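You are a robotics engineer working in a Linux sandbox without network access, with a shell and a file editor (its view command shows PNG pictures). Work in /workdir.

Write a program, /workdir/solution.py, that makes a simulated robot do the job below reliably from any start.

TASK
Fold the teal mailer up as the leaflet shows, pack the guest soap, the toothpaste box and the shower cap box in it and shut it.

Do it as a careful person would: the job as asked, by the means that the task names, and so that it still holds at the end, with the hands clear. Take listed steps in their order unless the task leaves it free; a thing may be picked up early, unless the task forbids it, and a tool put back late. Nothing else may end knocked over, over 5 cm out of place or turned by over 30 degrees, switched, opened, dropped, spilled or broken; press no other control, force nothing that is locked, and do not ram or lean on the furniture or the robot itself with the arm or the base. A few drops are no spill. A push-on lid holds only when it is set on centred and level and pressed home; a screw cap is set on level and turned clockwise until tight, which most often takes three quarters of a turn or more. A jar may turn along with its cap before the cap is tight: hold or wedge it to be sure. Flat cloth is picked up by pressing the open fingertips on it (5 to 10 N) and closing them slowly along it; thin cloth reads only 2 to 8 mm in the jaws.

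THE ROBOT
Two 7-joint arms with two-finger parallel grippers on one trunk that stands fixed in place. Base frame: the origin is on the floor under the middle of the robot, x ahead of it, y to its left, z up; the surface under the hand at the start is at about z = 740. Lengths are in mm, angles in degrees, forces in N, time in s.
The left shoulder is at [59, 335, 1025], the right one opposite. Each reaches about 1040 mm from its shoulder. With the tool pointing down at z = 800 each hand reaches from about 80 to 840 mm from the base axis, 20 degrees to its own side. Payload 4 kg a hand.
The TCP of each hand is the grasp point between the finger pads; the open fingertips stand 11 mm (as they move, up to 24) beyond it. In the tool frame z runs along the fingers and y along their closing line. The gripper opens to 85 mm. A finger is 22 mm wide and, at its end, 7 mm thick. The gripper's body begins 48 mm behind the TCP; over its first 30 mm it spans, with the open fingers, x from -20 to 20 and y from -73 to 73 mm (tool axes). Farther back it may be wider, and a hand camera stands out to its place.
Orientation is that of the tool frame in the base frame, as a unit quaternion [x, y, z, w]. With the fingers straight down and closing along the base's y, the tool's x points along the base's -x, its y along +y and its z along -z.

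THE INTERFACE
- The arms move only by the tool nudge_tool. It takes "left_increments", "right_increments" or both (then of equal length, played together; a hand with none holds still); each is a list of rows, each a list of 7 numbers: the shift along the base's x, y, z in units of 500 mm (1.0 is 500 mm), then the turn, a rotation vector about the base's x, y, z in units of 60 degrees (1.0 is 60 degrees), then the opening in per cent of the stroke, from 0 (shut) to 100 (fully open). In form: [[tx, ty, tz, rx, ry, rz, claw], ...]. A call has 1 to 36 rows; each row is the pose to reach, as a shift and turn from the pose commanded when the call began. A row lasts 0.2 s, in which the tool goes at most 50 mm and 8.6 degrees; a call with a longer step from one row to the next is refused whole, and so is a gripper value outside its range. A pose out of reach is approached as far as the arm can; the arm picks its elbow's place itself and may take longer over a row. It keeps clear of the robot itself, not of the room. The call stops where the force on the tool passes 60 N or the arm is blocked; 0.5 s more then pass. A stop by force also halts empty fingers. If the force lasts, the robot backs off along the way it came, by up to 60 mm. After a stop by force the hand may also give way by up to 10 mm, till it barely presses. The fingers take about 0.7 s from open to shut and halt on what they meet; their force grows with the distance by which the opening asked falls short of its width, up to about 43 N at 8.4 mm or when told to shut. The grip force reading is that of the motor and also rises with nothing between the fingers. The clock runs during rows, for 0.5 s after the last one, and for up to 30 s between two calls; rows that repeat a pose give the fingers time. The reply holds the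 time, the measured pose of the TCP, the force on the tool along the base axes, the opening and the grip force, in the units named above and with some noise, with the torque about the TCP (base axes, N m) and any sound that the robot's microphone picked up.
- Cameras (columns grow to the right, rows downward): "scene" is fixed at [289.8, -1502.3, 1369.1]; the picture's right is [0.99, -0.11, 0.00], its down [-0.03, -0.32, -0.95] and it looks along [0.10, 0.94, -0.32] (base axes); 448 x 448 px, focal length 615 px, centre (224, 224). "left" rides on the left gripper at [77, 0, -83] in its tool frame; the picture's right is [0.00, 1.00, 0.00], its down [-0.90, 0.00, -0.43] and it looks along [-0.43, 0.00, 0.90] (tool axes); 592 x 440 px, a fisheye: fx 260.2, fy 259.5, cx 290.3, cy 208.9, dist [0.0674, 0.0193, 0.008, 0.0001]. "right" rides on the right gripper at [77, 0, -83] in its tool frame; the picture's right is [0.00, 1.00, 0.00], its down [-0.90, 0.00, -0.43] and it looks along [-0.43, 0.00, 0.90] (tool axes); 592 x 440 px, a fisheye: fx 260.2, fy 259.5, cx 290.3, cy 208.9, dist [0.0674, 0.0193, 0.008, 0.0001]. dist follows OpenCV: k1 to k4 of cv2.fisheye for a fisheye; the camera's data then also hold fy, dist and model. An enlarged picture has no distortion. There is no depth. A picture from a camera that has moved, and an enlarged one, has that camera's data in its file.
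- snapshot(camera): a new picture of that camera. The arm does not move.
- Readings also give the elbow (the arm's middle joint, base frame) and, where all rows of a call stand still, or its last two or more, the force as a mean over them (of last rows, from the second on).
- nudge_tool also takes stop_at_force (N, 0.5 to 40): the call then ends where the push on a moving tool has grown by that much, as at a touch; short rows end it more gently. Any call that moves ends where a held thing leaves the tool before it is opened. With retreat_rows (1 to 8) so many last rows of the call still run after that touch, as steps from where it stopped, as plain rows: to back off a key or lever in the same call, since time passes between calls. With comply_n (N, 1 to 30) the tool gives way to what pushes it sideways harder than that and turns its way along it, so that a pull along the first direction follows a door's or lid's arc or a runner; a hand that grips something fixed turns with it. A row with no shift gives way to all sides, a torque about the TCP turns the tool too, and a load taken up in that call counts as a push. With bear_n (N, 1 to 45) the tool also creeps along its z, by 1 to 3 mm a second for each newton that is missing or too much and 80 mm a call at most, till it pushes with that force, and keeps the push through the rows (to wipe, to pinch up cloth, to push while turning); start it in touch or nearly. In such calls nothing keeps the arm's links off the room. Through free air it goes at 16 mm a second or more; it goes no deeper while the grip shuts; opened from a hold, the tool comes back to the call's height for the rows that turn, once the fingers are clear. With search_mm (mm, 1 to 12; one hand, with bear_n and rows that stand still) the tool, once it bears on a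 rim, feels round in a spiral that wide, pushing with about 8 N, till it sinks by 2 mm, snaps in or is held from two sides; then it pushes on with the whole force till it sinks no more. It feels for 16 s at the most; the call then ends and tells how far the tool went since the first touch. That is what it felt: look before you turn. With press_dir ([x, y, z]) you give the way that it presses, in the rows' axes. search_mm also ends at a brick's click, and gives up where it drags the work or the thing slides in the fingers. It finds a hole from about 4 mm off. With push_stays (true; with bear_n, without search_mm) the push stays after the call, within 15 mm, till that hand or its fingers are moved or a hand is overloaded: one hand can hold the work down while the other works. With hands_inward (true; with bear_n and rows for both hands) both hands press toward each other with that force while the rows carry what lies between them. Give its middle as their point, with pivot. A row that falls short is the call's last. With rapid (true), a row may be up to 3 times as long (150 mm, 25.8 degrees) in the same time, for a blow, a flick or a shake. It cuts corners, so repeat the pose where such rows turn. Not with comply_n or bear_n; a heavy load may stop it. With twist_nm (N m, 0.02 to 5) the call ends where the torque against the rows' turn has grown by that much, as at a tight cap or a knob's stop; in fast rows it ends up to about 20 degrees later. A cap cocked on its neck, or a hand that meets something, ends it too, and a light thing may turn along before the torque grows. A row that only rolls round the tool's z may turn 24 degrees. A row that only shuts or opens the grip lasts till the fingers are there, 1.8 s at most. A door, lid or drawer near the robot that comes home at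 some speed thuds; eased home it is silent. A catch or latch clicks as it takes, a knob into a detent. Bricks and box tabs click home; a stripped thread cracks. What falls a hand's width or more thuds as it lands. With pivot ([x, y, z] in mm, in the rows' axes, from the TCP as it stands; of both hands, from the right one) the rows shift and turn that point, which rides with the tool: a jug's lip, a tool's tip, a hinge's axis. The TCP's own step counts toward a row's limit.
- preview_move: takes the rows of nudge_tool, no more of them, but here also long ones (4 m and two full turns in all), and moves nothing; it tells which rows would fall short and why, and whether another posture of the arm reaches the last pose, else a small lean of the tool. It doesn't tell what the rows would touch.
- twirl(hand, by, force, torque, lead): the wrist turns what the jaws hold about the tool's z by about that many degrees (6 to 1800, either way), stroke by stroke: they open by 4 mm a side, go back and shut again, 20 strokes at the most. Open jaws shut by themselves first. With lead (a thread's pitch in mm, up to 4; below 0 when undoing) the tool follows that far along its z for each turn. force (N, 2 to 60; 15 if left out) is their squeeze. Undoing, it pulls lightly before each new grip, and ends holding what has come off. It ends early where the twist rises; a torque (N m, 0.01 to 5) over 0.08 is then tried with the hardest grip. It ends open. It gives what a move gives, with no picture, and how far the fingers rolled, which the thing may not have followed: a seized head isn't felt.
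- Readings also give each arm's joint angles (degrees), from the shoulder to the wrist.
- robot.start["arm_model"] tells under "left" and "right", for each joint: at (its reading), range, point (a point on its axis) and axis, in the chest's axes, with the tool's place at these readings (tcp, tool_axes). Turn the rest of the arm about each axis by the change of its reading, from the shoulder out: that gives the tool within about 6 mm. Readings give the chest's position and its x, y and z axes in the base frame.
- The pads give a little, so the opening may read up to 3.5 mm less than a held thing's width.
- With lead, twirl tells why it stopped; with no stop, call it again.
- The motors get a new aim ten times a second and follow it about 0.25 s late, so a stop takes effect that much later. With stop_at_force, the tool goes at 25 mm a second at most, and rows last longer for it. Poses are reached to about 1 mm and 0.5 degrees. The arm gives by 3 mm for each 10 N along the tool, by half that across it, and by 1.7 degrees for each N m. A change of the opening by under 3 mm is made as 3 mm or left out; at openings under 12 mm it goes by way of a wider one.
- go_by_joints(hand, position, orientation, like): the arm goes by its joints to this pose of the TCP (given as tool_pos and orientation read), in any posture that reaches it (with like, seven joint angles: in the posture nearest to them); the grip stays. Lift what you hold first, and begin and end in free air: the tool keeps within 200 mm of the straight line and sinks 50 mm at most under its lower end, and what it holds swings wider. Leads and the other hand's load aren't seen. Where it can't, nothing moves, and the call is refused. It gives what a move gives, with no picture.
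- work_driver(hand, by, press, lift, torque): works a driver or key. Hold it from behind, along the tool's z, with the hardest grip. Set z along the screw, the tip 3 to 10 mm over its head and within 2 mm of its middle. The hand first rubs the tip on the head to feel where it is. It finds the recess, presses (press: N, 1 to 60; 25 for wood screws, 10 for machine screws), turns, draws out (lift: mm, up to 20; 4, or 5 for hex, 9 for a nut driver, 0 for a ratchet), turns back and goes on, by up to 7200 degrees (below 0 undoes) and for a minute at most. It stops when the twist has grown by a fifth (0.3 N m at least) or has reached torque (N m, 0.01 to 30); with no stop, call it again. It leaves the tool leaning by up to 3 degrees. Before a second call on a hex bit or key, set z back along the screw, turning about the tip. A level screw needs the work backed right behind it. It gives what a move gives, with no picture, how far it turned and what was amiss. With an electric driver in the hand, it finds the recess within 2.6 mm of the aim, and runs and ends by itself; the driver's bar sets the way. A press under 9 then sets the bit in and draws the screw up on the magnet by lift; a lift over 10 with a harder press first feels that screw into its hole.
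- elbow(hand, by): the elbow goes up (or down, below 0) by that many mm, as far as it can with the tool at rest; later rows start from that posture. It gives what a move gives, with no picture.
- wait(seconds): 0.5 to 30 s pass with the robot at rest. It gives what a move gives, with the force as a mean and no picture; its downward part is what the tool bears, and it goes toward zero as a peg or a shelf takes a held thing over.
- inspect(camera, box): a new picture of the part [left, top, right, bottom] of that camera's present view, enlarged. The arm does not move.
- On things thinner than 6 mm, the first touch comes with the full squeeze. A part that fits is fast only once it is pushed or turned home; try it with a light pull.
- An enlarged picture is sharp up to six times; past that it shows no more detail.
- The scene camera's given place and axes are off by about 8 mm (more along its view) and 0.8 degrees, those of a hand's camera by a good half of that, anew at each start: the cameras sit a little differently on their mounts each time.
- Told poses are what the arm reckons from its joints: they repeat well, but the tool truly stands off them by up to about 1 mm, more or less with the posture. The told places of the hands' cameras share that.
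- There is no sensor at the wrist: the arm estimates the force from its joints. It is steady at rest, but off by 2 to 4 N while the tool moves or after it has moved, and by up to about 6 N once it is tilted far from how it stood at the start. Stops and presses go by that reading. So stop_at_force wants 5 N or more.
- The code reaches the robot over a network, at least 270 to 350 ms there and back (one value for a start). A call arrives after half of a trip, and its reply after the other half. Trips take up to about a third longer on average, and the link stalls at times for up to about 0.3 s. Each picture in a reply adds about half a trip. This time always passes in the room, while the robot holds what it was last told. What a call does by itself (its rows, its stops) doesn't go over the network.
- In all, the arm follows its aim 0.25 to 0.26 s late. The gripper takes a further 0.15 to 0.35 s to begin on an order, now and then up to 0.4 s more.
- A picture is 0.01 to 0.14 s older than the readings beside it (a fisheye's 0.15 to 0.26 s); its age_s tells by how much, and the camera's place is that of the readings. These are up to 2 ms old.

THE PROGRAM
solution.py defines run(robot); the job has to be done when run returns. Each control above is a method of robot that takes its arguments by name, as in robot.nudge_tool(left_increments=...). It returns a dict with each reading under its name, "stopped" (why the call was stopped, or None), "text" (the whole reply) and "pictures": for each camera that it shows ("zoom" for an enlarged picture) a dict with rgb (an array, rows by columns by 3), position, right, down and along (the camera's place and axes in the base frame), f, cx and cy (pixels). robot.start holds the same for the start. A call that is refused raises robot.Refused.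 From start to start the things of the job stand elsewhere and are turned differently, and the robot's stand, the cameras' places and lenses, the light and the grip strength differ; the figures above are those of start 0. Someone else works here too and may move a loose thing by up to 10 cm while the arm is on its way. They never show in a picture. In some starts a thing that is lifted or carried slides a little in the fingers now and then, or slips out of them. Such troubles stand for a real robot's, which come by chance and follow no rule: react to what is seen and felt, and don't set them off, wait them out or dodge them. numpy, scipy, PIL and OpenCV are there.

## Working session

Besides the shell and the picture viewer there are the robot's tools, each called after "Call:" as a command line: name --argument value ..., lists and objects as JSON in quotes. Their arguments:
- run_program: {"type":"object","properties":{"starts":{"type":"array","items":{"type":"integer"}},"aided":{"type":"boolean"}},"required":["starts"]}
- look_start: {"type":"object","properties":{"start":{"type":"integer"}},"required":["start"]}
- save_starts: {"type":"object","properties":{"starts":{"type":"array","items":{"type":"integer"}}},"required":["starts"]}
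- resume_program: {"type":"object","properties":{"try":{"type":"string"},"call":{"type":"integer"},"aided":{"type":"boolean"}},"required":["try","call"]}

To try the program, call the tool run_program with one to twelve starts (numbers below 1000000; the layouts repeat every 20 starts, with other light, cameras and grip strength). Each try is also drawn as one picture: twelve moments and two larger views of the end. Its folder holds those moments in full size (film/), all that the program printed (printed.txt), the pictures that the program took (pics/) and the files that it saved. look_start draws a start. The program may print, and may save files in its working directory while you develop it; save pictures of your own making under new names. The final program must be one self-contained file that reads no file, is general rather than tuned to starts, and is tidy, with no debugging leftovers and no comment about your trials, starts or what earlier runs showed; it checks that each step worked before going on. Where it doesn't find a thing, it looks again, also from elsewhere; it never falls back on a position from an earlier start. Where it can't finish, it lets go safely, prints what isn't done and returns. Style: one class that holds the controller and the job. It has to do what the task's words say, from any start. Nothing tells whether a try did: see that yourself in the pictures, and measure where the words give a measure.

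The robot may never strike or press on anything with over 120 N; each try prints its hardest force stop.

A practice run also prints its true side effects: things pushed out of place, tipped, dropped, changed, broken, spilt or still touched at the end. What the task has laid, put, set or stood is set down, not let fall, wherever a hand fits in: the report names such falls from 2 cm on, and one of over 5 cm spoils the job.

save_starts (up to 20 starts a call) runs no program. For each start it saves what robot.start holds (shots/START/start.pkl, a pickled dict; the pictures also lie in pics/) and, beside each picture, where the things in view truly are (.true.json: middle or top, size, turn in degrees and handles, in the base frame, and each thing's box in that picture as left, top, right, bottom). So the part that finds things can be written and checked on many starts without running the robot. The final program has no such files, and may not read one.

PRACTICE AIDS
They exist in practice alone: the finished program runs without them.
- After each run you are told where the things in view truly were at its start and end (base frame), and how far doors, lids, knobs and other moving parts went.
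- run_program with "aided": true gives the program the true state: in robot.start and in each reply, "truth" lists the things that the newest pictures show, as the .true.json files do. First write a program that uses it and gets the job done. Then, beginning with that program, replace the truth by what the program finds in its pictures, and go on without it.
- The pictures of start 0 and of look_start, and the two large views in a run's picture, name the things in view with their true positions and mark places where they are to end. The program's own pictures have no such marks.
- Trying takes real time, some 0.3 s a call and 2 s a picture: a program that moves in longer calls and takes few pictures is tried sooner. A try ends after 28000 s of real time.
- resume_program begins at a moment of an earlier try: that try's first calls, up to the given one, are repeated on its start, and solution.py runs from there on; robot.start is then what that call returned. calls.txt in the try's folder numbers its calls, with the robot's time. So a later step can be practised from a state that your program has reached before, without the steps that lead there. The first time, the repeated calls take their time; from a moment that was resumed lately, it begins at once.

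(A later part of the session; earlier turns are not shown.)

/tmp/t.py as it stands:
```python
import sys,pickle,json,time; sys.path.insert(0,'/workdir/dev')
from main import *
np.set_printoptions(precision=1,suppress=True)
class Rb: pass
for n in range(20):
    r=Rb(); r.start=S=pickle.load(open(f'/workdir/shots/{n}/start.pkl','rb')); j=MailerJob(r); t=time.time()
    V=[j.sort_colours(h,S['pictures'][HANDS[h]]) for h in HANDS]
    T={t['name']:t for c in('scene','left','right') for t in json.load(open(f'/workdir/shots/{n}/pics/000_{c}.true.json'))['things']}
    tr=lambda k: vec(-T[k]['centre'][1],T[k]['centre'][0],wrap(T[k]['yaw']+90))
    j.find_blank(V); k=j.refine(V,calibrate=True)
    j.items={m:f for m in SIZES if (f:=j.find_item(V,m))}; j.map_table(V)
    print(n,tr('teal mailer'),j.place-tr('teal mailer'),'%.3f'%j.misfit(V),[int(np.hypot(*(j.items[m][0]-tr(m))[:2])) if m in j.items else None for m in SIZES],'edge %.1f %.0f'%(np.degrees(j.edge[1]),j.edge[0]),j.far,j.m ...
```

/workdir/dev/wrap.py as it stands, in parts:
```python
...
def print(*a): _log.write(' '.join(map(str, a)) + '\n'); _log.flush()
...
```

```bash
cd /workdir && ls runs/002_start4 runs/002_start4/pics | head -40; for r in 022 024 026; do echo "== $r"; cut -c1-190 runs/${r}*/log.txt | sed -E 's/ [a-z]*=-?1\b//g; s/ e[0-9]+ q\([^)]*\)//g' | head -36; done
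```

```text
runs/002_start4:
calls.txt
film
film.png
grip_scene.pkl
grip_scene.png
leaf.pkl
leaf.png
leaf_scene.pkl
leaf_scene.png
leafz.pkl
leafz.png
leafz0.pkl
leafz0.png
leafz1.pkl
leafz1.png
leafz2.pkl
leafz2.png
leafz3.pkl
leafz3.png
part0.pkl
part0.png
part1.pkl
part1.png
part2.pkl
part2.png
part3.pkl
part3.png
part4.pkl
part4.png
part5.pkl
part5.png
pics
printed.txt
solution.py
top.pkl
top.png
topz.pkl
topz.png

== 022
 t=128 L(55,-55,33) F(-2,-2,3) w3 R(199,-25,120) F(0,-0,-1) w0 M(8,477,1,-2) t0 | bw=62 fw=90 lfe=-9 rfe=94
lifted t=130 L(56,-54,60) F(-1,-1,-2) w3 R(226,-24,31) F(0,-1,-1) w60 M(8,475,14,-2) t14 | bw=62 fw=76 lfe=-9 rfe=94
under t=132 L(56,-54,60) F(-0,-1,-2) w3 R(198,-25,31) F(-0,-1,-1) w60 M(8,475,14,-2) t14 | bw=62 fw=76 lfe=-9 rbe=93 rfe=94
lowered t=134 L(55,-54,33) F(-1,-0,5) w3 R(198,-25,31) F(0,-1,-1) w60 M(8,477,1,-2) t0 | bw=63 fw=90 lfe=-9 rbe=93 rfe=94 riw=2 row=5 rwt=3
up30 t=135 L(55,-54,33) F(-1,-0,6) w3 R(179,-25,77) F(0,0,-1) w60 M(8,477,1,-2) t0 | bw=63 fw=90 lfe=-9 rbe=93 rfe=94 riw=8 row=22 rwt=9
up60 t=137 L(55,-54,33) F(-1,0,4) w3 R(132,-24,115) F(-0,-1,0) w60 M(8,477,1,-2) t0 | fw=90 lfe=-9 rbe=93 rfe=94 riw=7 row=53 rwt=8
up80 t=138 L(55,-54,33) F(-0,-0,5) w3 R(92,-25,125) F(0,1,-1) w60 M(8,477,1,-2) t0 | fw=90 lfe=-9 rbe=93 rfe=94 riw=6 row=74 rwt=7
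up90 t=139 L(55,-54,33) F(-0,-1,6) w3 R(72,-24,125) F(0,-1,-1) w60 M(8,477,1,-2) t0 | bw=63 fw=90 lfe=-9 rbe=93 rfe=94 riw=6 row=83 rwt=6
rel t=142 L(55,-54,33) F(-0,-1,6) w3 R(173,-25,87) F(0,1,-1) w60 M(8,477,0,-2) t0 | bw=63 fw=90 lfe=-9 rbe=93 rfe=94 row=41
re t=144 L(55,-54,33) F(-2,-0,6) w3 R(199,0,55) F(-0,-1,-0) w0 M(8,477,1,-2) t0 | bw=63 fw=90 lfe=-9 rbe=93 rfe=94 row=41
75 t=147 L(55,-54,33) F(-1,-1,5) w3 R(139,-0,108) F(1,1,-2) w0 M(8,478,1,-2) t0 | fw=90 lfe=-9 rbe=93 rfe=94 riw=3 row=71 rwt=3
roll t=149 L(55,-54,33) F(-1,-1,6) w3 R(115,0,111) F(0,-0,-2) w10 M(8,478,1,-2) t0 | fw=90 lfe=-9 rbe=93 rfe=94 riw=4 row=84 rwt=4
roll t=151 L(55,-54,33) F(-1,-1,6) w3 R(118,1,101) F(-1,-0,-2) w56 M(8,478,1,-2) t0 | fw=90 lfe=-9 rbe=93 rfe=94 riw=6 row=90 rwt=7
roll t=152 L(55,-54,33) F(-1,-1,6) w3 R(103,0,97) F(1,-1,-0) w56 M(8,478,1,-2) t0 | fw=90 lfe=-9 rbe=93 rfe=94 riw=13 row=90 rwt=16
roll t=153 L(55,-54,33) F(-0,-1,7) w3 R(83,0,82) F(1,-0,2) w56 M(8,478,1,-2) t0 | bw=63 fw=90 lfe=-9 rbe=93 rfe=94 riw=14 row=90 rwt=45
roll t=154 L(55,-54,33) F(-0,-1,5) w3 R(77,-0,59) F(-0,2,2) w57 M(8,478,0,-2) t0 | bw=63 fw=90 lfe=-9 rbe=97 rfe=94 riw=22 row=90 rwt=66
down t=157 L(55,-54,33) F(-1,-1,6) w3 R(78,-0,44) F(-0,-1,2) w48 M(8,478,0,-2) t0 | bw=63 fw=90 lfe=-9 rbe=96 rfe=94 riw=66 row=90 rwt=54
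down t=158 L(55,-54,33) F(-1,-1,6) w3 R(82,0,35) F(-1,-0,3) w36 M(8,478,0,-2) t0 | bw=63 fw=90 lfe=-9 rbe=90 rfe=94 riw=88 row=89 rwt=52
down t=160 L(55,-54,33) F(-1,-1,6) w3 R(86,0,32) F(-3,-1,8) w29 M(8,478,0,-2) t0 | bw=63 fw=90 lfe=-9 rbe=89 rfe=94 riw=104 row=89 rwt=46
down t=162 L(54,-54,32) F(-4,-0,5) w3 R(89,1,32) F(-6,1,7) w24 M(9,477,0,-2) t0 | bw=63 fw=90 lfe=-9 rbe=89 rfe=94 riw=114 row=90 rwt=42
down t=164 L(53,-54,32) F(-5,-0,5) w3 R(90,0,32) F(-9,2,6) w24 M(10,477,0,-2) t0 | bw=63 fw=90 lfe=-9 rbe=89 rfe=93 riw=114 row=90 rwt=42
open t=166 L(54,-55,32) F(-4,-0,5) w3 R(87,0,34) F(-3,1,4) w31 M(9,477,0,-2) t0 | bw=64 fw=90 lfe=-9 rbe=89 rfe=93 riw=108 row=89 rwt=40
== 024
 t=142 L(55,-54,33) F(-0,-1,6) w3 R(173,-25,87) F(0,1,-1) w60 M(8,477,0,-2) t0 | bw=63 fw=90 lfe=-9 rbe=93 rfe=94 row=41
let go t=145 L(57,-54,36) F(-1,-1,-1) w60 R(236,-0,75) F(-1,-0,-2) w0 M(8,477,0,-2) t0 | bw=63 fw=83 lfe=-9 rfe=94 row=41
  SHORT ['left hand out of reach, approached as far as the arm can: row 11 (row 11: joint 6 at its end (1 is at the shoulder); short by 13.0 mm and 2.0 degrees)']
  stopped: short
flap t=153 L(47,135,181) F(-3,-1,-1) w3 R(236,0,75) F(-2,-1,-2) w0 M(9,477,1,-2) t0 | bw=66 rbe=93 rfe=94 row=41
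upright t=155 L(50,54,201) F(-1,-1,-1) w3 R(236,0,75) F(-2,-1,-2) w0 M(7,481,2,-2) t2 | bw=87 l=2 rbe=93 rfe=94 row=40 tf=3
75 t=157 L(50,55,201) F(-0,-1,-0) w3 R(137,-0,109) F(-1,0,-1) w0 M(6,481,2,-2) t2 | bw=87 fw=83 l=2 rbe=93 rfe=94 riw=3 row=71 rwt=3 tf=3
roll t=159 L(50,54,202) F(-0,-2,-2) w3 R(76,0,58) F(1,1,1) w57 M(6,480,2,-2) t2 | bw=88 fw=83 l=2 rbe=93 rfe=94 riw=11 row=90 rwt=79 tf=2
down t=161 L(50,54,202) F(-1,-2,-2) w3 R(77,0,43) F(-1,1,1) w48 M(7,480,2,-2) t2 | bw=87 fw=83 l=2 rbe=93 rfe=92 riw=33 row=90 rwt=87 tf=2
down t=162 L(49,54,202) F(-0,-2,-2) w3 R(82,0,34) F(-1,2,2) w36 M(7,481,2,-2) t2 | bw=88 fw=84 l=2 rbe=91 rfe=89 riw=51 row=88 rwt=90 tf=2
down t=164 L(49,54,202) F(-2,-3,-2) w3 R(86,0,28) F(-1,0,1) w28 M(8,481,3,-2) t2 | bw=87 fw=84 l=2 rbe=90 rfe=90 riw=65 row=89 rwt=91 tf=2
down t=165 L(49,55,202) F(-2,-2,-1) w3 R(90,1,28) F(-1,-0,-0) w21 M(9,481,3,-2) t2 | bw=87 fw=84 l=2 rbe=90 rfe=89 riw=74 row=89 rwt=90 tf=2
down t=167 L(49,54,202) F(-3,-2,-1) w3 R(92,1,29) F(-3,1,2) w20 M(10,481,3,-2) t2 | bw=87 fw=84 l=2 rbe=89 rfe=89 riw=80 row=89 rwt=86 tf=2
down t=169 L(49,54,201) F(-4,-3,-2) w3 R(93,-0,29) F(-3,2,2) w13 M(8,480,2,-2) t2 | bw=88 fw=83 l=2 rbe=90 rfe=89 riw=104 row=90 rwt=71 tf=3
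down t=171 L(49,55,201) F(-4,-2,-3) w3 R(95,1,28) F(-3,1,2) w10 M(8,481,2,-2) t2 | bw=87 fw=83 l=3 rbe=90 rfe=90 riw=109 row=90 rwt=71 tf=2
open t=173 L(50,55,202) F(-0,-2,-1) w3 R(85,0,28) F(-0,0,-1) w30 M(7,481,3,-2) t2 | bw=87 fw=83 l=2 rbe=90 rfe=90 riw=106 row=90 rwt=74 tf=2
== 026
 t=202 L(74,44,270) F(-1,-2,-1) w85 R(40,-16,130) F(-0,0,-1) w85 M(7,487,0,-2) t0 | bw=91 fw=90 rbe=90 rfe=90 riw=92 row=90 rwt=87
hold t=211 L(179,-20,200) F(-1,-2,0) w0 R(95,-9,42) F(0,-1,4) w10 M(7,488,1,-2) t0 | bw=91 fw=90 rbe=90 rfe=90 riw=93 row=90 rwt=87
behind t=215 L(133,93,22) F(-0,-1,-1) w0 R(95,-11,42) F(0,0,2) w10 M(7,488,1,-2) t0 | fw=90 rbe=90 rfe=90 riw=93 row=90 rwt=87
be t=216 L(129,74,24) F(-2,-1,-1) w0 R(95,-11,42) F(1,-1,4) w10 M(7,488,1,-2) t0 | rbe=90 rfe=90 riw=93 row=90 rwt=87
be t=217 L(131,55,26) F(-2,0,-1) w0 R(95,-11,42) F(1,-1,5) w10 M(7,486,1,-1) t0 | lbe=13 rbe=90 rfe=90 riw=93 row=90 rwt=87
be t=218 L(120,35,28) F(-1,-1,-2) w0 R(95,-11,42) F(2,-2,5) w10 M(7,486,1,-1) t0 | lbe=54 rbe=90 rfe=90 riw=93 row=90 rwt=87
be t=220 L(103,25,30) F(1,-2,-2) w0 R(95,-11,42) F(1,1,3) w10 M(8,488,1,-2) t0 | lbe=87 lfe=-9 rbe=90 rfe=90 riw=93 row=90 rwt=87
be t=221 L(86,23,29) F(2,-3,-2) w0 R(95,-10,42) F(1,2,4) w10 M(8,489,1,-2) t0 | lbe=120 lfe=-9 rbe=90 rfe=90 riw=93 row=90 rwt=87
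be t=222 L(72,30,30) F(-0,-4,-2) w0 R(95,-10,42) F(1,2,2) w10 M(8,489,1,-3) t0 | bw=91 lbe=151 lfe=-9 rbe=90 rfe=90 riw=93 row=90 rwt=87
be t=223 L(65,40,29) F(1,-3,-0) w0 R(95,-11,42) F(0,2,3) w10 M(7,489,1,-3) t0 | bw=90 lbe=171 rbe=90 rfe=90 riw=93 row=90 rwt=87
be rel t=230 L(130,-20,90) F(1,-2,-1) w0 R(95,-11,41) F(0,0,3) w10 M(7,488,1,-2) t0 | fw=90 lbe=99 lfe=-9 rbe=90 rfe=90 riw=93 row=90 rwt=87
fe t=233 L(68,-32,32) F(-0,-0,-1) w0 R(95,-11,41) F(1,-0,5) w10 M(8,487,1,-2) t0 | fw=90 lbe=99 lfe=161 rbe=90 rfe=90 riw=93 row=90 rwt=87
fe rel t=238 L(85,-15,90) F(-1,-2,-1) w0 R(95,-11,42) F(-1,1,5) w10 M(7,488,1,-2) t0 | fw=90 lbe=99 lfe=93 rbe=90 rfe=90 riw=93 row=90 rwt=87
  TEXT the left upper arm leant on something, up to 13 N
lifted t=240 L(226,-25,31) F(-1,-2,0) w60 R(95,-11,70) F(-1,2,-1) w10 M(8,488,28,-2) t0 | bw=89 fw=90 rbe=90 rfe=90 riw=93 row=90 rwt=87
  TEXT the left upper arm leant on something, up to 15 N
under t=242 L(197,-24,31) F(-1,-2,-2) w60 R(95,-10,69) F(-1,2,-1) w10 M(7,488,27,-2) t1 | fw=90 lfe=92 rbe=90 rfe=90 riw=93 row=90 rwt=87
lowered t=244 L(197,-24,31) F(-1,-2,-2) w60 R(95,-10,42) F(1,2,2) w10 M(7,488,1,-2) t0 | fw=90 lfe=92 liw=2 low=5 lwt=3 rbe=90 rfe=90 riw=93 row=90 rwt=87
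up t=248 L(71,-25,125) F(1,-1,-1) w60 R(95,-11,41) F(2,-0,3) w10 M(8,488,1,-2) t0 | fw=90 lfe=92 liw=6 lwt=6 rbe=90 rfe=90 riw=93 row=90 rwt=87
rel t=250 L(173,-25,88) F(-2,-2,0) w60 R(95,-11,41) F(1,0,4) w10 M(7,488,1,-2) t0 | fw=90 low=41 rbe=90 rfe=90 riw=93 row=90 rwt=87
  TEXT the left upper arm leant on something, up to 40 N
  TEXT hardest press of base, trunk or arm so far: 39 N
75 t=253 L(136,-0,109) F(-1,-1,-2) w0 R(95,-11,41) F(1,0,3) w10 M(8,488,1,-2) t0 | fw=90 liw=3 low=72 lwt=3 rbe=90 rfe=90 riw=93 row=90 rwt=87
  TEXT hardest press of base, trunk or arm so far: 39 N
roll t=255 L(76,-0,58) F(-1,0,2) w57 R(95,-11,41) F(2,-1,5) w10 M(8,488,0,-2) t0 | lbe=99 lfe=92 liw=12 low=90 lwt=76 rbe=90 rfe=90 riw=93 row=90 rwt=87
  TEXT hardest press of base, trunk or arm so far: 39 N
down t=257 L(76,0,44) F(-1,-3,2) w48 R(95,-11,41) F(-1,0,4) w10 M(7,488,1,-2) t0 | lbe=100 lfe=92 liw=15 low=90 lwt=98 rbe=90 rfe=90 riw=93 row=90 rwt=87
  TEXT hardest press of base, trunk or arm so far: 39 N
down t=258 L(82,0,34) F(-2,-2,2) w36 R(95,-11,41) F(-0,-0,4) w10 M(8,488,1,-2) t0 | lbe=93 lfe=92 liw=40 low=89 lwt=98 rbe=90 rfe=90 riw=93 row=90 rwt=87
  TEXT hardest press of base, trunk or arm so far: 39 N
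down t=260 L(86,-0,28) F(-2,-1,0) w29 R(94,-11,41) F(-2,-0,2) w10 M(7,488,1,-2) t0 | lbe=92 lfe=92 liw=54 low=89 lwt=98 rbe=90 rfe=90 riw=93 row=90 rwt=87
  TEXT hardest press of base, trunk or arm so far: 39 N
down t=261 L(89,-0,28) F(-1,-1,-0) w22 R(95,-11,41) F(-2,0,2) w10 M(7,488,1,-2) t0 | lbe=90 lfe=90 liw=63 low=89 lwt=98 rbe=90 rfe=90 riw=93 row=90 rwt=87
  TEXT hardest press of base, trunk or arm so far: 39 N
down t=263 L(90,-0,28) F(-3,-2,-1) w20 R(94,-11,41) F(-3,1,1) w10 M(6,488,1,-2) t0 | lbe=89 lfe=89 liw=74 low=89 lwt=90 rbe=90 rfe=90 riw=93 row=90 rwt=87
  TEXT hardest press of base, trunk or arm so far: 39 N
```

View /workdir/runs/002_start4/leafz.png

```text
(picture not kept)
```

```bash
cd /workdir && cat dev/s5.py | head -30; cut -c1-190 runs/025*/log.txt | sed -E 's/ [a-z]*=-?1\b//g; s/ e[0-9]+ q\([^)]*\)//g' | head -16;  grep -v TEXT runs/026*/log.txt | tail -8 | cut -c1-190 | sed -E 's/ [a-z]*=-?1\b//g; s/ e[0-9]+ q\([^)]*\)//g'; grep -h -i click runs/02[4-6]*/log.txt | head -4; cat dev/arm.py dev/up.py dev/dry.py; python3 /tmp/t.py
```

```text
def run(robot):
    b = Ctl(robot); b.frame(); b.say(); h = R; print(list(b.s))
    b.to(L, by=(0, 0, -4)); b.send('down')
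    b.to(h, z=85); b.to(h, (95, -10, 85), gap=0); b.dwell(.4); b.to(h, z=72)
    for z in (64, 60, 56): b.to(h, z=z, v=30); b.send('press')
    b.to(h, z=85); b.send('up')
    b.to(h, (70, -90, 85), lean=(0, -20)); b.to(h, z=50)
    for v in (-70, -66, -62, -58): b.to(h, (70, v, 50), v=50); b.send('front')
    b.to(h, (70, -90, 50), v=50); b.send('off')
    b.grip(L, 85); b.dwell(1); b.send('let go')
    b.to(L, by=(20, 0, 60)); b.send('away'); b.dwell(5); b.send('wait')
    b.to(h, z=100); b.to(h, (40, -10, 130), hd=90, lean=(0, -10), gap=85); b.dwell(.4); b.send(); b.zoom('right', [190, 110, 390, 310], 'v_in')
 t=174 L(49,50,202) F(-0,-2,-1) w3 R(87,-4,28) F(-0,0,-1) w30 M(7,481,3,-2) t2 | bw=87 fw=83 l=2 rbe=90 rfe=90 riw=105 row=90 rwt=74 tf=2
['stopped', 'text', 'time', 'left_tool_pos', 'left_orientation', 'left_wrist_force', 'left_torque', 'left_width', 'left_grip_force', 'left_joint angles', 'left_elbow', 'right_tool_pos', 'rig
down t=175 L(49,50,198) F(-1,-2,2) w3 R(87,-4,28) F(-0,0,-0) w30 M(7,481,1,-2) t0 | bw=89 fw=83 l=3 rbe=90 rfe=90 riw=105 row=90 rwt=74 tf=2
  TEXT heard: click, click
press t=177 L(49,50,198) F(-1,-2,1) w3 R(94,-9,68) F(-1,0,8) w0 M(7,481,0,-2) t0 | bw=89 fw=83 l=3 rbe=90 rfe=90 riw=99 row=90 rwt=80 tf=2
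press t=178 L(49,50,198) F(-1,-2,1) w3 R(93,-9,68) F(-0,-1,15) w0 M(7,481,0,-2) t0 | bw=89 fw=88 l=3 rbe=90 rfe=90 riw=98 row=90 rwt=81 tf=2
press t=179 L(48,50,198) F(-1,-2,0) w3 R(93,-9,67) F(1,-2,22) w0 M(7,481,0,-2) t0 | bw=89 fw=88 l=3 rbe=90 rfe=90 riw=93 row=90 rwt=88 tf=2
up t=180 L(49,51,198) F(-1,-1,0) w3 R(96,-10,85) F(-1,1,0) w0 M(7,481,1,-2) t0 | bw=89 fw=88 l=2 rbe=90 rfe=90 riw=92 row=90 rwt=87 tf=2
front t=183 L(49,50,198) F(-1,-2,1) w3 R(71,-70,50) F(-1,1,0) w0 M(7,481,1,-2) t0 | bw=89 fw=88 l=2 rbe=90 rfe=90 riw=92 row=90 rwt=87 tf=2
front t=184 L(49,51,198) F(-0,-1,2) w3 R(70,-66,50) F(-2,0,0) w0 M(7,482,1,-2) t0 | bw=90 fw=89 l=2 rbe=90 rfe=90 riw=92 row=90 rwt=87 tf=2
front t=185 L(49,51,198) F(-1,-1,-0) w3 R(70,-61,50) F(-1,-1,1) w0 M(7,486,1,-2) t0 | bw=90 fw=89 l=3 rbe=90 rfe=90 riw=92 row=90 rwt=87
front t=186 L(49,51,198) F(-1,-1,-1) w3 R(70,-58,50) F(-0,-1,0) w0 M(7,489,1,-2) t0 | bw=91 fw=90 l=4 rbe=90 rfe=90 riw=92 row=90 rwt=87
off t=187 L(49,51,198) F(-1,-1,-1) w3 R(70,-90,50) F(0,1,-1) w0 M(7,488,1,-2) t0 | bw=91 fw=90 l=3 rbe=90 rfe=90 riw=92 row=90 rwt=87
let go t=190 L(54,50,210) F(-1,-1,-1) w85 R(70,-90,50) F(-0,1,-1) w0 M(7,487,0,-2) t0 | bw=91 fw=90 rbe=90 rfe=90 riw=92 row=90 rwt=87
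away t=192 L(75,50,270) F(-1,-2,-2) w85 R(70,-90,50) F(0,1,-1) w0 M(7,487,0,-2) t0 | bw=91 fw=90 rbe=90 rfe=90 riw=92 row=90 rwt=87
wait t=197 L(74,50,269) F(-1,-3,-2) w85 R(70,-90,50) F(0,1,-1) w0 M(7,487,0,-2) t0 | bw=91 fw=90 rbe=90 rfe=90 riw=92 row=90 rwt=87
down t=265 L(93,0,29) F(-3,-3,4) w16 R(94,-11,41) F(-3,0,3) w10 M(6,488,1,-2) t0 | lbe=89 lfe=89 liw=94 low=89 lwt=76 rbe=90 rfe=90 riw=93 row=90 rwt=87
down t=267 L(95,-0,30) F(-3,-1,3) w9 R(95,-11,41) F(-3,1,0) w10 M(7,488,1,-2) t0 | lbe=90 lfe=90 liw=110 low=90 lwt=71 rbe=90 rfe=90 riw=93 row=90 rwt=87
open t=269 L(85,-0,28) F(1,-1,-1) w30 R(96,-11,41) F(1,-0,3) w10 M(8,488,1,-2) t0 | lbe=90 lfe=90 liw=102 low=90 lwt=78 rbe=90 rfe=90 riw=93 row=90 rwt=87
press t=271 L(93,-9,68) F(0,-2,7) w0 R(95,-11,41) F(-1,1,-1) w10 M(8,488,1,-2) t0 | lbe=90 lfe=90 liw=98 low=90 lwt=82 rbe=90 rfe=90 riw=93 row=90 rwt=87
press t=272 L(93,-9,68) F(1,-4,15) w0 R(95,-11,41) F(-0,2,2) w10 M(8,488,0,-2) t0 | lbe=90 lfe=90 liw=96 low=90 lwt=83 rbe=90 rfe=90 riw=93 row=90 rwt=87
press t=273 L(92,-9,67) F(2,-5,21) w0 R(95,-11,41) F(0,2,2) w10 M(8,488,0,-2) t0 | lbe=90 lfe=90 liw=92 low=90 lwt=89 rbe=90 rfe=90 riw=93 row=90 rwt=87
up t=274 L(95,-10,85) F(-0,-2,-1) w0 R(95,-11,41) F(-0,1,0) w10 M(7,488,1,-2) t0 | lbe=90 lfe=90 liw=90 low=90 lwt=89 rbe=90 rfe=90 riw=93 row=90 rwt=87
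end t=277 L(94,-10,85) F(-0,-2,-1) w0 R(96,-11,100) F(-2,0,-0) w40 M(7,488,0,-2) t0 | lbe=90 lfe=90 liw=90 low=90 lwt=89 rfe=90 riw=93 row=90 rwt=86
  TEXT heard: click, click
  TEXT heard: click, click
import numpy as np, pickle
from scipy.spatial.transform import Rotation as Rot
from scipy.optimize import least_squares
S=pickle.load(open('/workdir/shots/0/start.pkl','rb')); AM=S['arm_model']; CH=np.array(S['chest position'])
def rod(a,t):
    K=np.array([[0,-a[2],a[1]],[a[2],0,-a[0]],[-a[1],a[0],0]]); return np.eye(3)+np.sin(t)*K+(1-np.cos(t))*K@K
def fk(h,q):
    m=AM[h]; R=np.eye(3); t=np.zeros(3); P=[];Ax=[]
    for a,p,q0,qi in zip(m['axis'],m['point'],m['at'],q):
        a=np.array(a)/np.linalg.norm(a); p=np.array(p)
        P.append(R@p+t+CH); Ax.append(R@a)
        r=rod(a,np.radians(qi-q0)); t=t+R@(p-r@p); R=R@r
    return R@np.array(m['tcp'])+t+CH, R@np.array(m['tool_axes']).T, np.array(P), np.array(Ax)
def ik(h,p,R,q=None,it=60):
    m=AM[h]; lo,hi=np.array(m['range']).T; q=np.array(m['at'] if q is None else q,float)
    for k in range(it):
        p1,R1,P,Ax=fk(h,q)
        e=np.r_[(p-p1)/300,Rot.from_matrix(R@R1.T).as_rotvec()]
        J=np.r_[np.cross(Ax,p1-P).T/300,Ax.T]
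        Ji=J.T@np.linalg.inv(J@J.T+1e-3*np.eye(6))
        g=np.zeros(7); g[:3]=np.cross(Ax[:3],P[3]-P[:3])[:,2]/400*.3
        x=(q-(lo+hi)/2)/((hi-lo)/2); g-=x**9*.4
        dq=Ji@e+(np.eye(7)-Ji@J)@g*(k<it-10)
        dq*=min(1,.3/max(1e-9,abs(dq).max())); q=np.clip(q+np.degrees(dq),lo,hi)
    p1,R1,P,Ax=fk(h,q)
    return q,np.linalg.norm(p-p1),np.degrees(Rot.from_matrix(R@R1.T).magnitude()),P
import sys; sys.path.insert(0,'/workdir/dev')
from arm import *
from geo import ori,rot,ext,A
B=rot(0,0,-90)
def up(tip,hd,lean,gap=0,F=(0,460)):
    "elbow-up joint angles of the right arm, no limits; heading continued from 40"
    h='right'; q=np.array(AM[h]['at'],float); p0,R0,_,_=fk(h,q)
    for s in list(np.linspace(0,1,12))+[1]*12:
        Q=ori(180+(hd-180)*s,lean[0]*s,lean[1]*s); R=B@Q
        p=p0+(B@(A(*tip)+[F[0],F[1],0]-ext(gap)*Q[:,2])+[0,0,740]-p0)*s
        for k in range(3):
            p1,R1,P,Ax=fk(h,q); e=np.r_[(p-p1)/300,Rot.from_matrix(R@R1.T).as_rotvec()]
            J=np.r_[np.cross(Ax,p1-P).T/300,Ax.T]; Ji=J.T@np.linalg.inv(J@J.T+1e-4*np.eye(6))
            g=np.zeros(7); g[:3]=np.cross(Ax[:3],P[3]-P[:3])[:,2]/400*.5
            q=q+np.degrees(Ji@e+(np.eye(7)-Ji@J)@g)
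    return q,P
if __name__=='__main__':
    np.set_printoptions(suppress=True,precision=0)
    for F in ((0,440),(50,440),(-50,440)):
      print(F)
      for tip,lean in [((133,92,22),(48,8)),((131,54,26),(48,0)),((120,34,28),(45,-10)),((86,24,30),(22,-18)),((130,-85,32),(5,0)),((226,-25,31),(52,0)),((226,-25,31),(50,-20)),((230,0,75),(45,-10)),((136,0,109),(33,-10)),((110,0,100),(28,-10)),((110,0,100),(28,-25)),((95,0,30),(0,-10))]:
        q,P=up(tip,150,lean,0,F); print(tip,lean,q,'max hd %.0f'%(150+168-q[6]),'elbow',P[3],'wrist',P[5])
"""dry run: python3 dev/dry.py [v0] -> reach warnings for solution.py with a perfect robot"""
import sys, os; sys.path.insert(0,'/workdir/dev'); os.chdir('/tmp')
from arm import *
import runpy
class Dry:
    class Refused(Exception): pass
    def __init__(s):
        s.st=dict(S); s.q={h:np.array(AM[h]['at']) for h in AM}; s.n=0
        s.st['truth']=[dict(name='teal mailer',centre=[float(sys.argv[1]) if len(sys.argv)>1 else 480,0,741],yaw=float(sys.argv[2]) if len(sys.argv)>2 else -90,tilt=0)]; s.start=s.st
    def nudge_tool(s,**k):
        s.n+=1; st=dict(s.st,stopped=None,text='')
        for h in AM:
            if h+'_increments' not in k: continue
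            p0=np.array(st[h+'_tool_pos']); R0=Rot.from_quat(st[h+'_orientation']); bad=[]
            for i,r in enumerate(k[h+'_increments']):
                p=p0+np.array(r[:3])*500; Q=Rot.from_rotvec(np.array(r[3:6])*60,degrees=True)*R0
                q,e,er,P=ik(h,p,Q.as_matrix(),s.q[h],16); s.q[h]=q
                if e>1.5 or er>1 or q[3]>143 or q[3]<20 or abs(q[6])>170 or abs(q[5])>112: bad.append((i,p.round(),q.round(),round(e)))
            if bad: print('call',s.n,h,len(bad),'bad rows',*bad[len(bad)//2])
            st[h+'_tool_pos']=p; st[h+'_orientation']=Q.as_quat(); st[h+'_width']=r[6]*.85; st[h+'_joint angles']=q; st[h+'_elbow']=P[3]; n=i+1
        st['time']+=n*.2+.9; s.st=st; return st
    def wait(s,seconds): s.st['time']+=seconds; return s.st
    def snapshot(s,camera): return s.st
    def inspect(s,camera,box): return dict(s.st,pictures={'zoom':S['pictures'][camera]})
d=Dry(); runpy.run_path('/workdir/solution.py')['run'](d); print('dry ok: calls',d.n,'time',round(d.st['time']))
0 [-11. 357.  -7.] [ 0.5 -0.9 -0.1] 0.000 [1, 3, 3] edge 0.0 270 720.0 30.0 0.7s
1 [-142.  621.  -93.] [-0.3  0.6 -0. ] 0.003 [0, 1, 432] edge 0.0 370 900.0 30.0 0.9s
2 [-85. 569.  40.] [ 2.4 -3.9 -0.1] 0.001 [3, 5, 984] edge 0.0 314 840.0 30.0 0.8s
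3 [ 81. 536.  17.] [ 4.2  0.  -0.4] 0.001 [4, 6, 5] edge 0.0 370 864.0 30.0 0.7s
4 [185. 602.   7.] [-0.5  4.7 -0.3] 0.031 [6, 5, 4] edge 0.0 374 904.0 30.0 0.7s
5 [ 99. 524. -63.] [ 4.4  7.5 -0.2] 0.001 [9, 10, 7] edge 0.0 326 788.0 30.0 0.7s
6 [-88. 435. -20.] [-1.8  2.1 -0.3] 0.001 [3, 3, 517] edge 0.0 318 680.0 30.0 0.8s
7 [-117.  504.  -48.] [ 1.4 -0.8 -0.1] 0.012 [2, 1, 208] edge 0.0 318 748.0 30.0 0.7s
8 [-40. 399. -87.] [ 3.8 -0.5 -0.7] 0.001 [3, 5, 6] edge 1.0 299 708.0 30.0 0.7s
9 [ 63. 401. -31.] [ 2.7  3.4 -0.2] 0.001 [4, 5, 550] edge 0.0 222 756.0 30.0 0.6s
10 [ 71. 387. -26.] [ 1.  -1.7  0.3] 0.001 [2, 2, 6] edge 2.8 308 704.0 30.0 0.7s
11 [-11. 598. -57.] [0.7 0.7 0.6] 0.001 [3, 2, 4] edge 0.0 370 912.0 30.0 0.8s
12 [108. 484. 118.] [ 0.5 -0.9 -0.2] 0.001 [5, 3, 1] edge 0.0 266 800.0 30.0 0.7s
13 [-151.  622. -137.] [-2.5 -1.4  0.1] 0.001 [3, 4, 1089] edge 0.0 362 844.0 30.0 0.7s
14 [-108.  534.  -57.] [ 5.9 -0.2 -0.1] 0.013 [7, 5, 571] edge 0.0 318 780.0 30.0 0.6s
15 [ 64. 524. -60.] [1.5 2.4 0.7] 0.023 [4, 2, 249] edge 0.0 274 748.0 30.0 0.8s
16 [ 80. 564.   5.] [ 0.2  3.9 -0.6] 0.001 [4, 6, 3] edge 0.0 374 936.0 30.0 0.6s
17 [ 120.  564. -153.] [ 4.2 -2.7  0.2] 0.000 [4, 3, 657] edge 0.0 314 808.0 30.0 0.6s
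18 [  61.  459. -105.] [0.5 1.1 0.3] 0.001 [1, 0, 10] edge 0.0 222 736.0 30.0 0.7s
19 [-75. 402.  41.] [-0.6  3.1  0.6] 0.001 [3, 2, 3] edge 0.0 222 724.0 30.0 0.7s
```

```bash
cd /workdir && python3 -c "
from PIL import Image
ims=[Image.open('runs/002_start4/%s.png'%n) for n in ('leaf_scene','leafz0','leafz1','leafz2','leafz3')]
print([i.size for i in ims])
W=Image.new('RGB',(1200,800),'white')
W.paste(ims[0].resize((400,400)),(0,0))
for k,i in enumerate(ims[1:]): W.paste(i.rotate(180).resize((400,400)),(400*((k+1)%3),400*((k+1)//3)))
W.save('pics/a.png')"
```

```text
[(448, 448), (592, 592), (592, 592), (592, 592), (592, 592)]
```

View /workdir/pics/a.png

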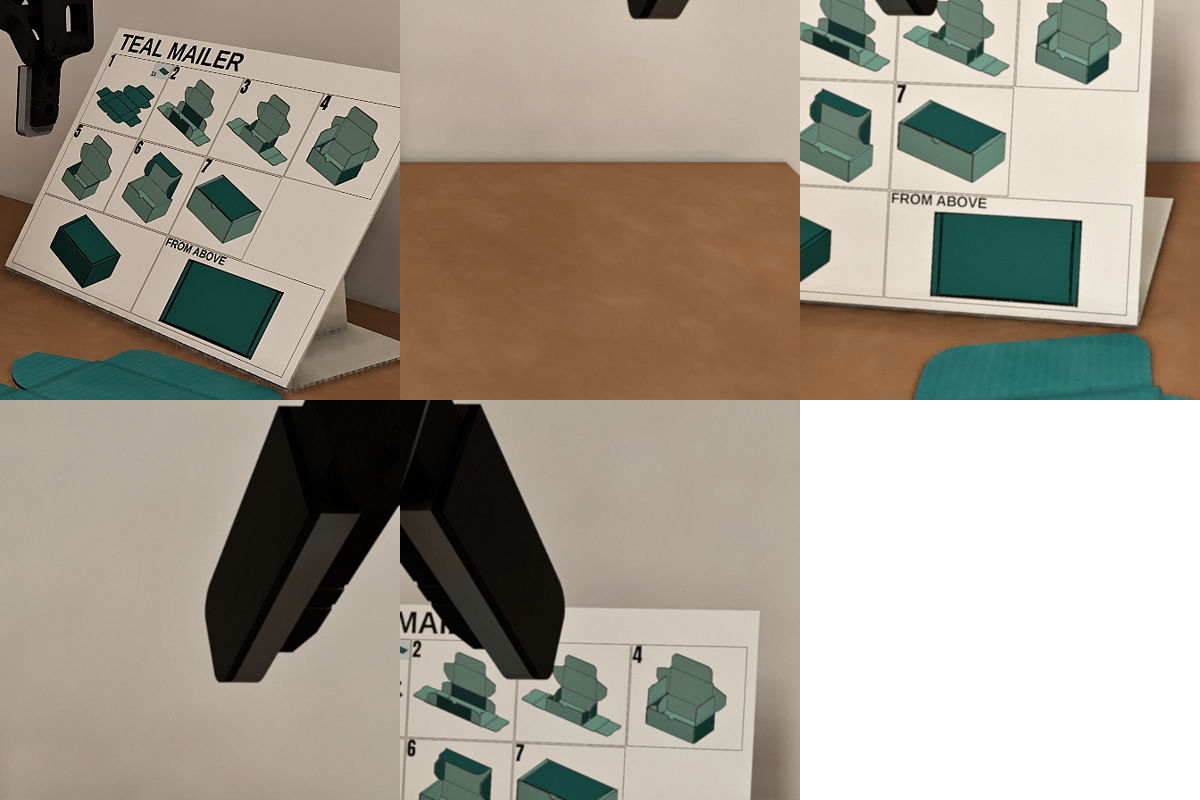

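```bash
cd /workdir && dev/mk
```

```text
(no output)
```

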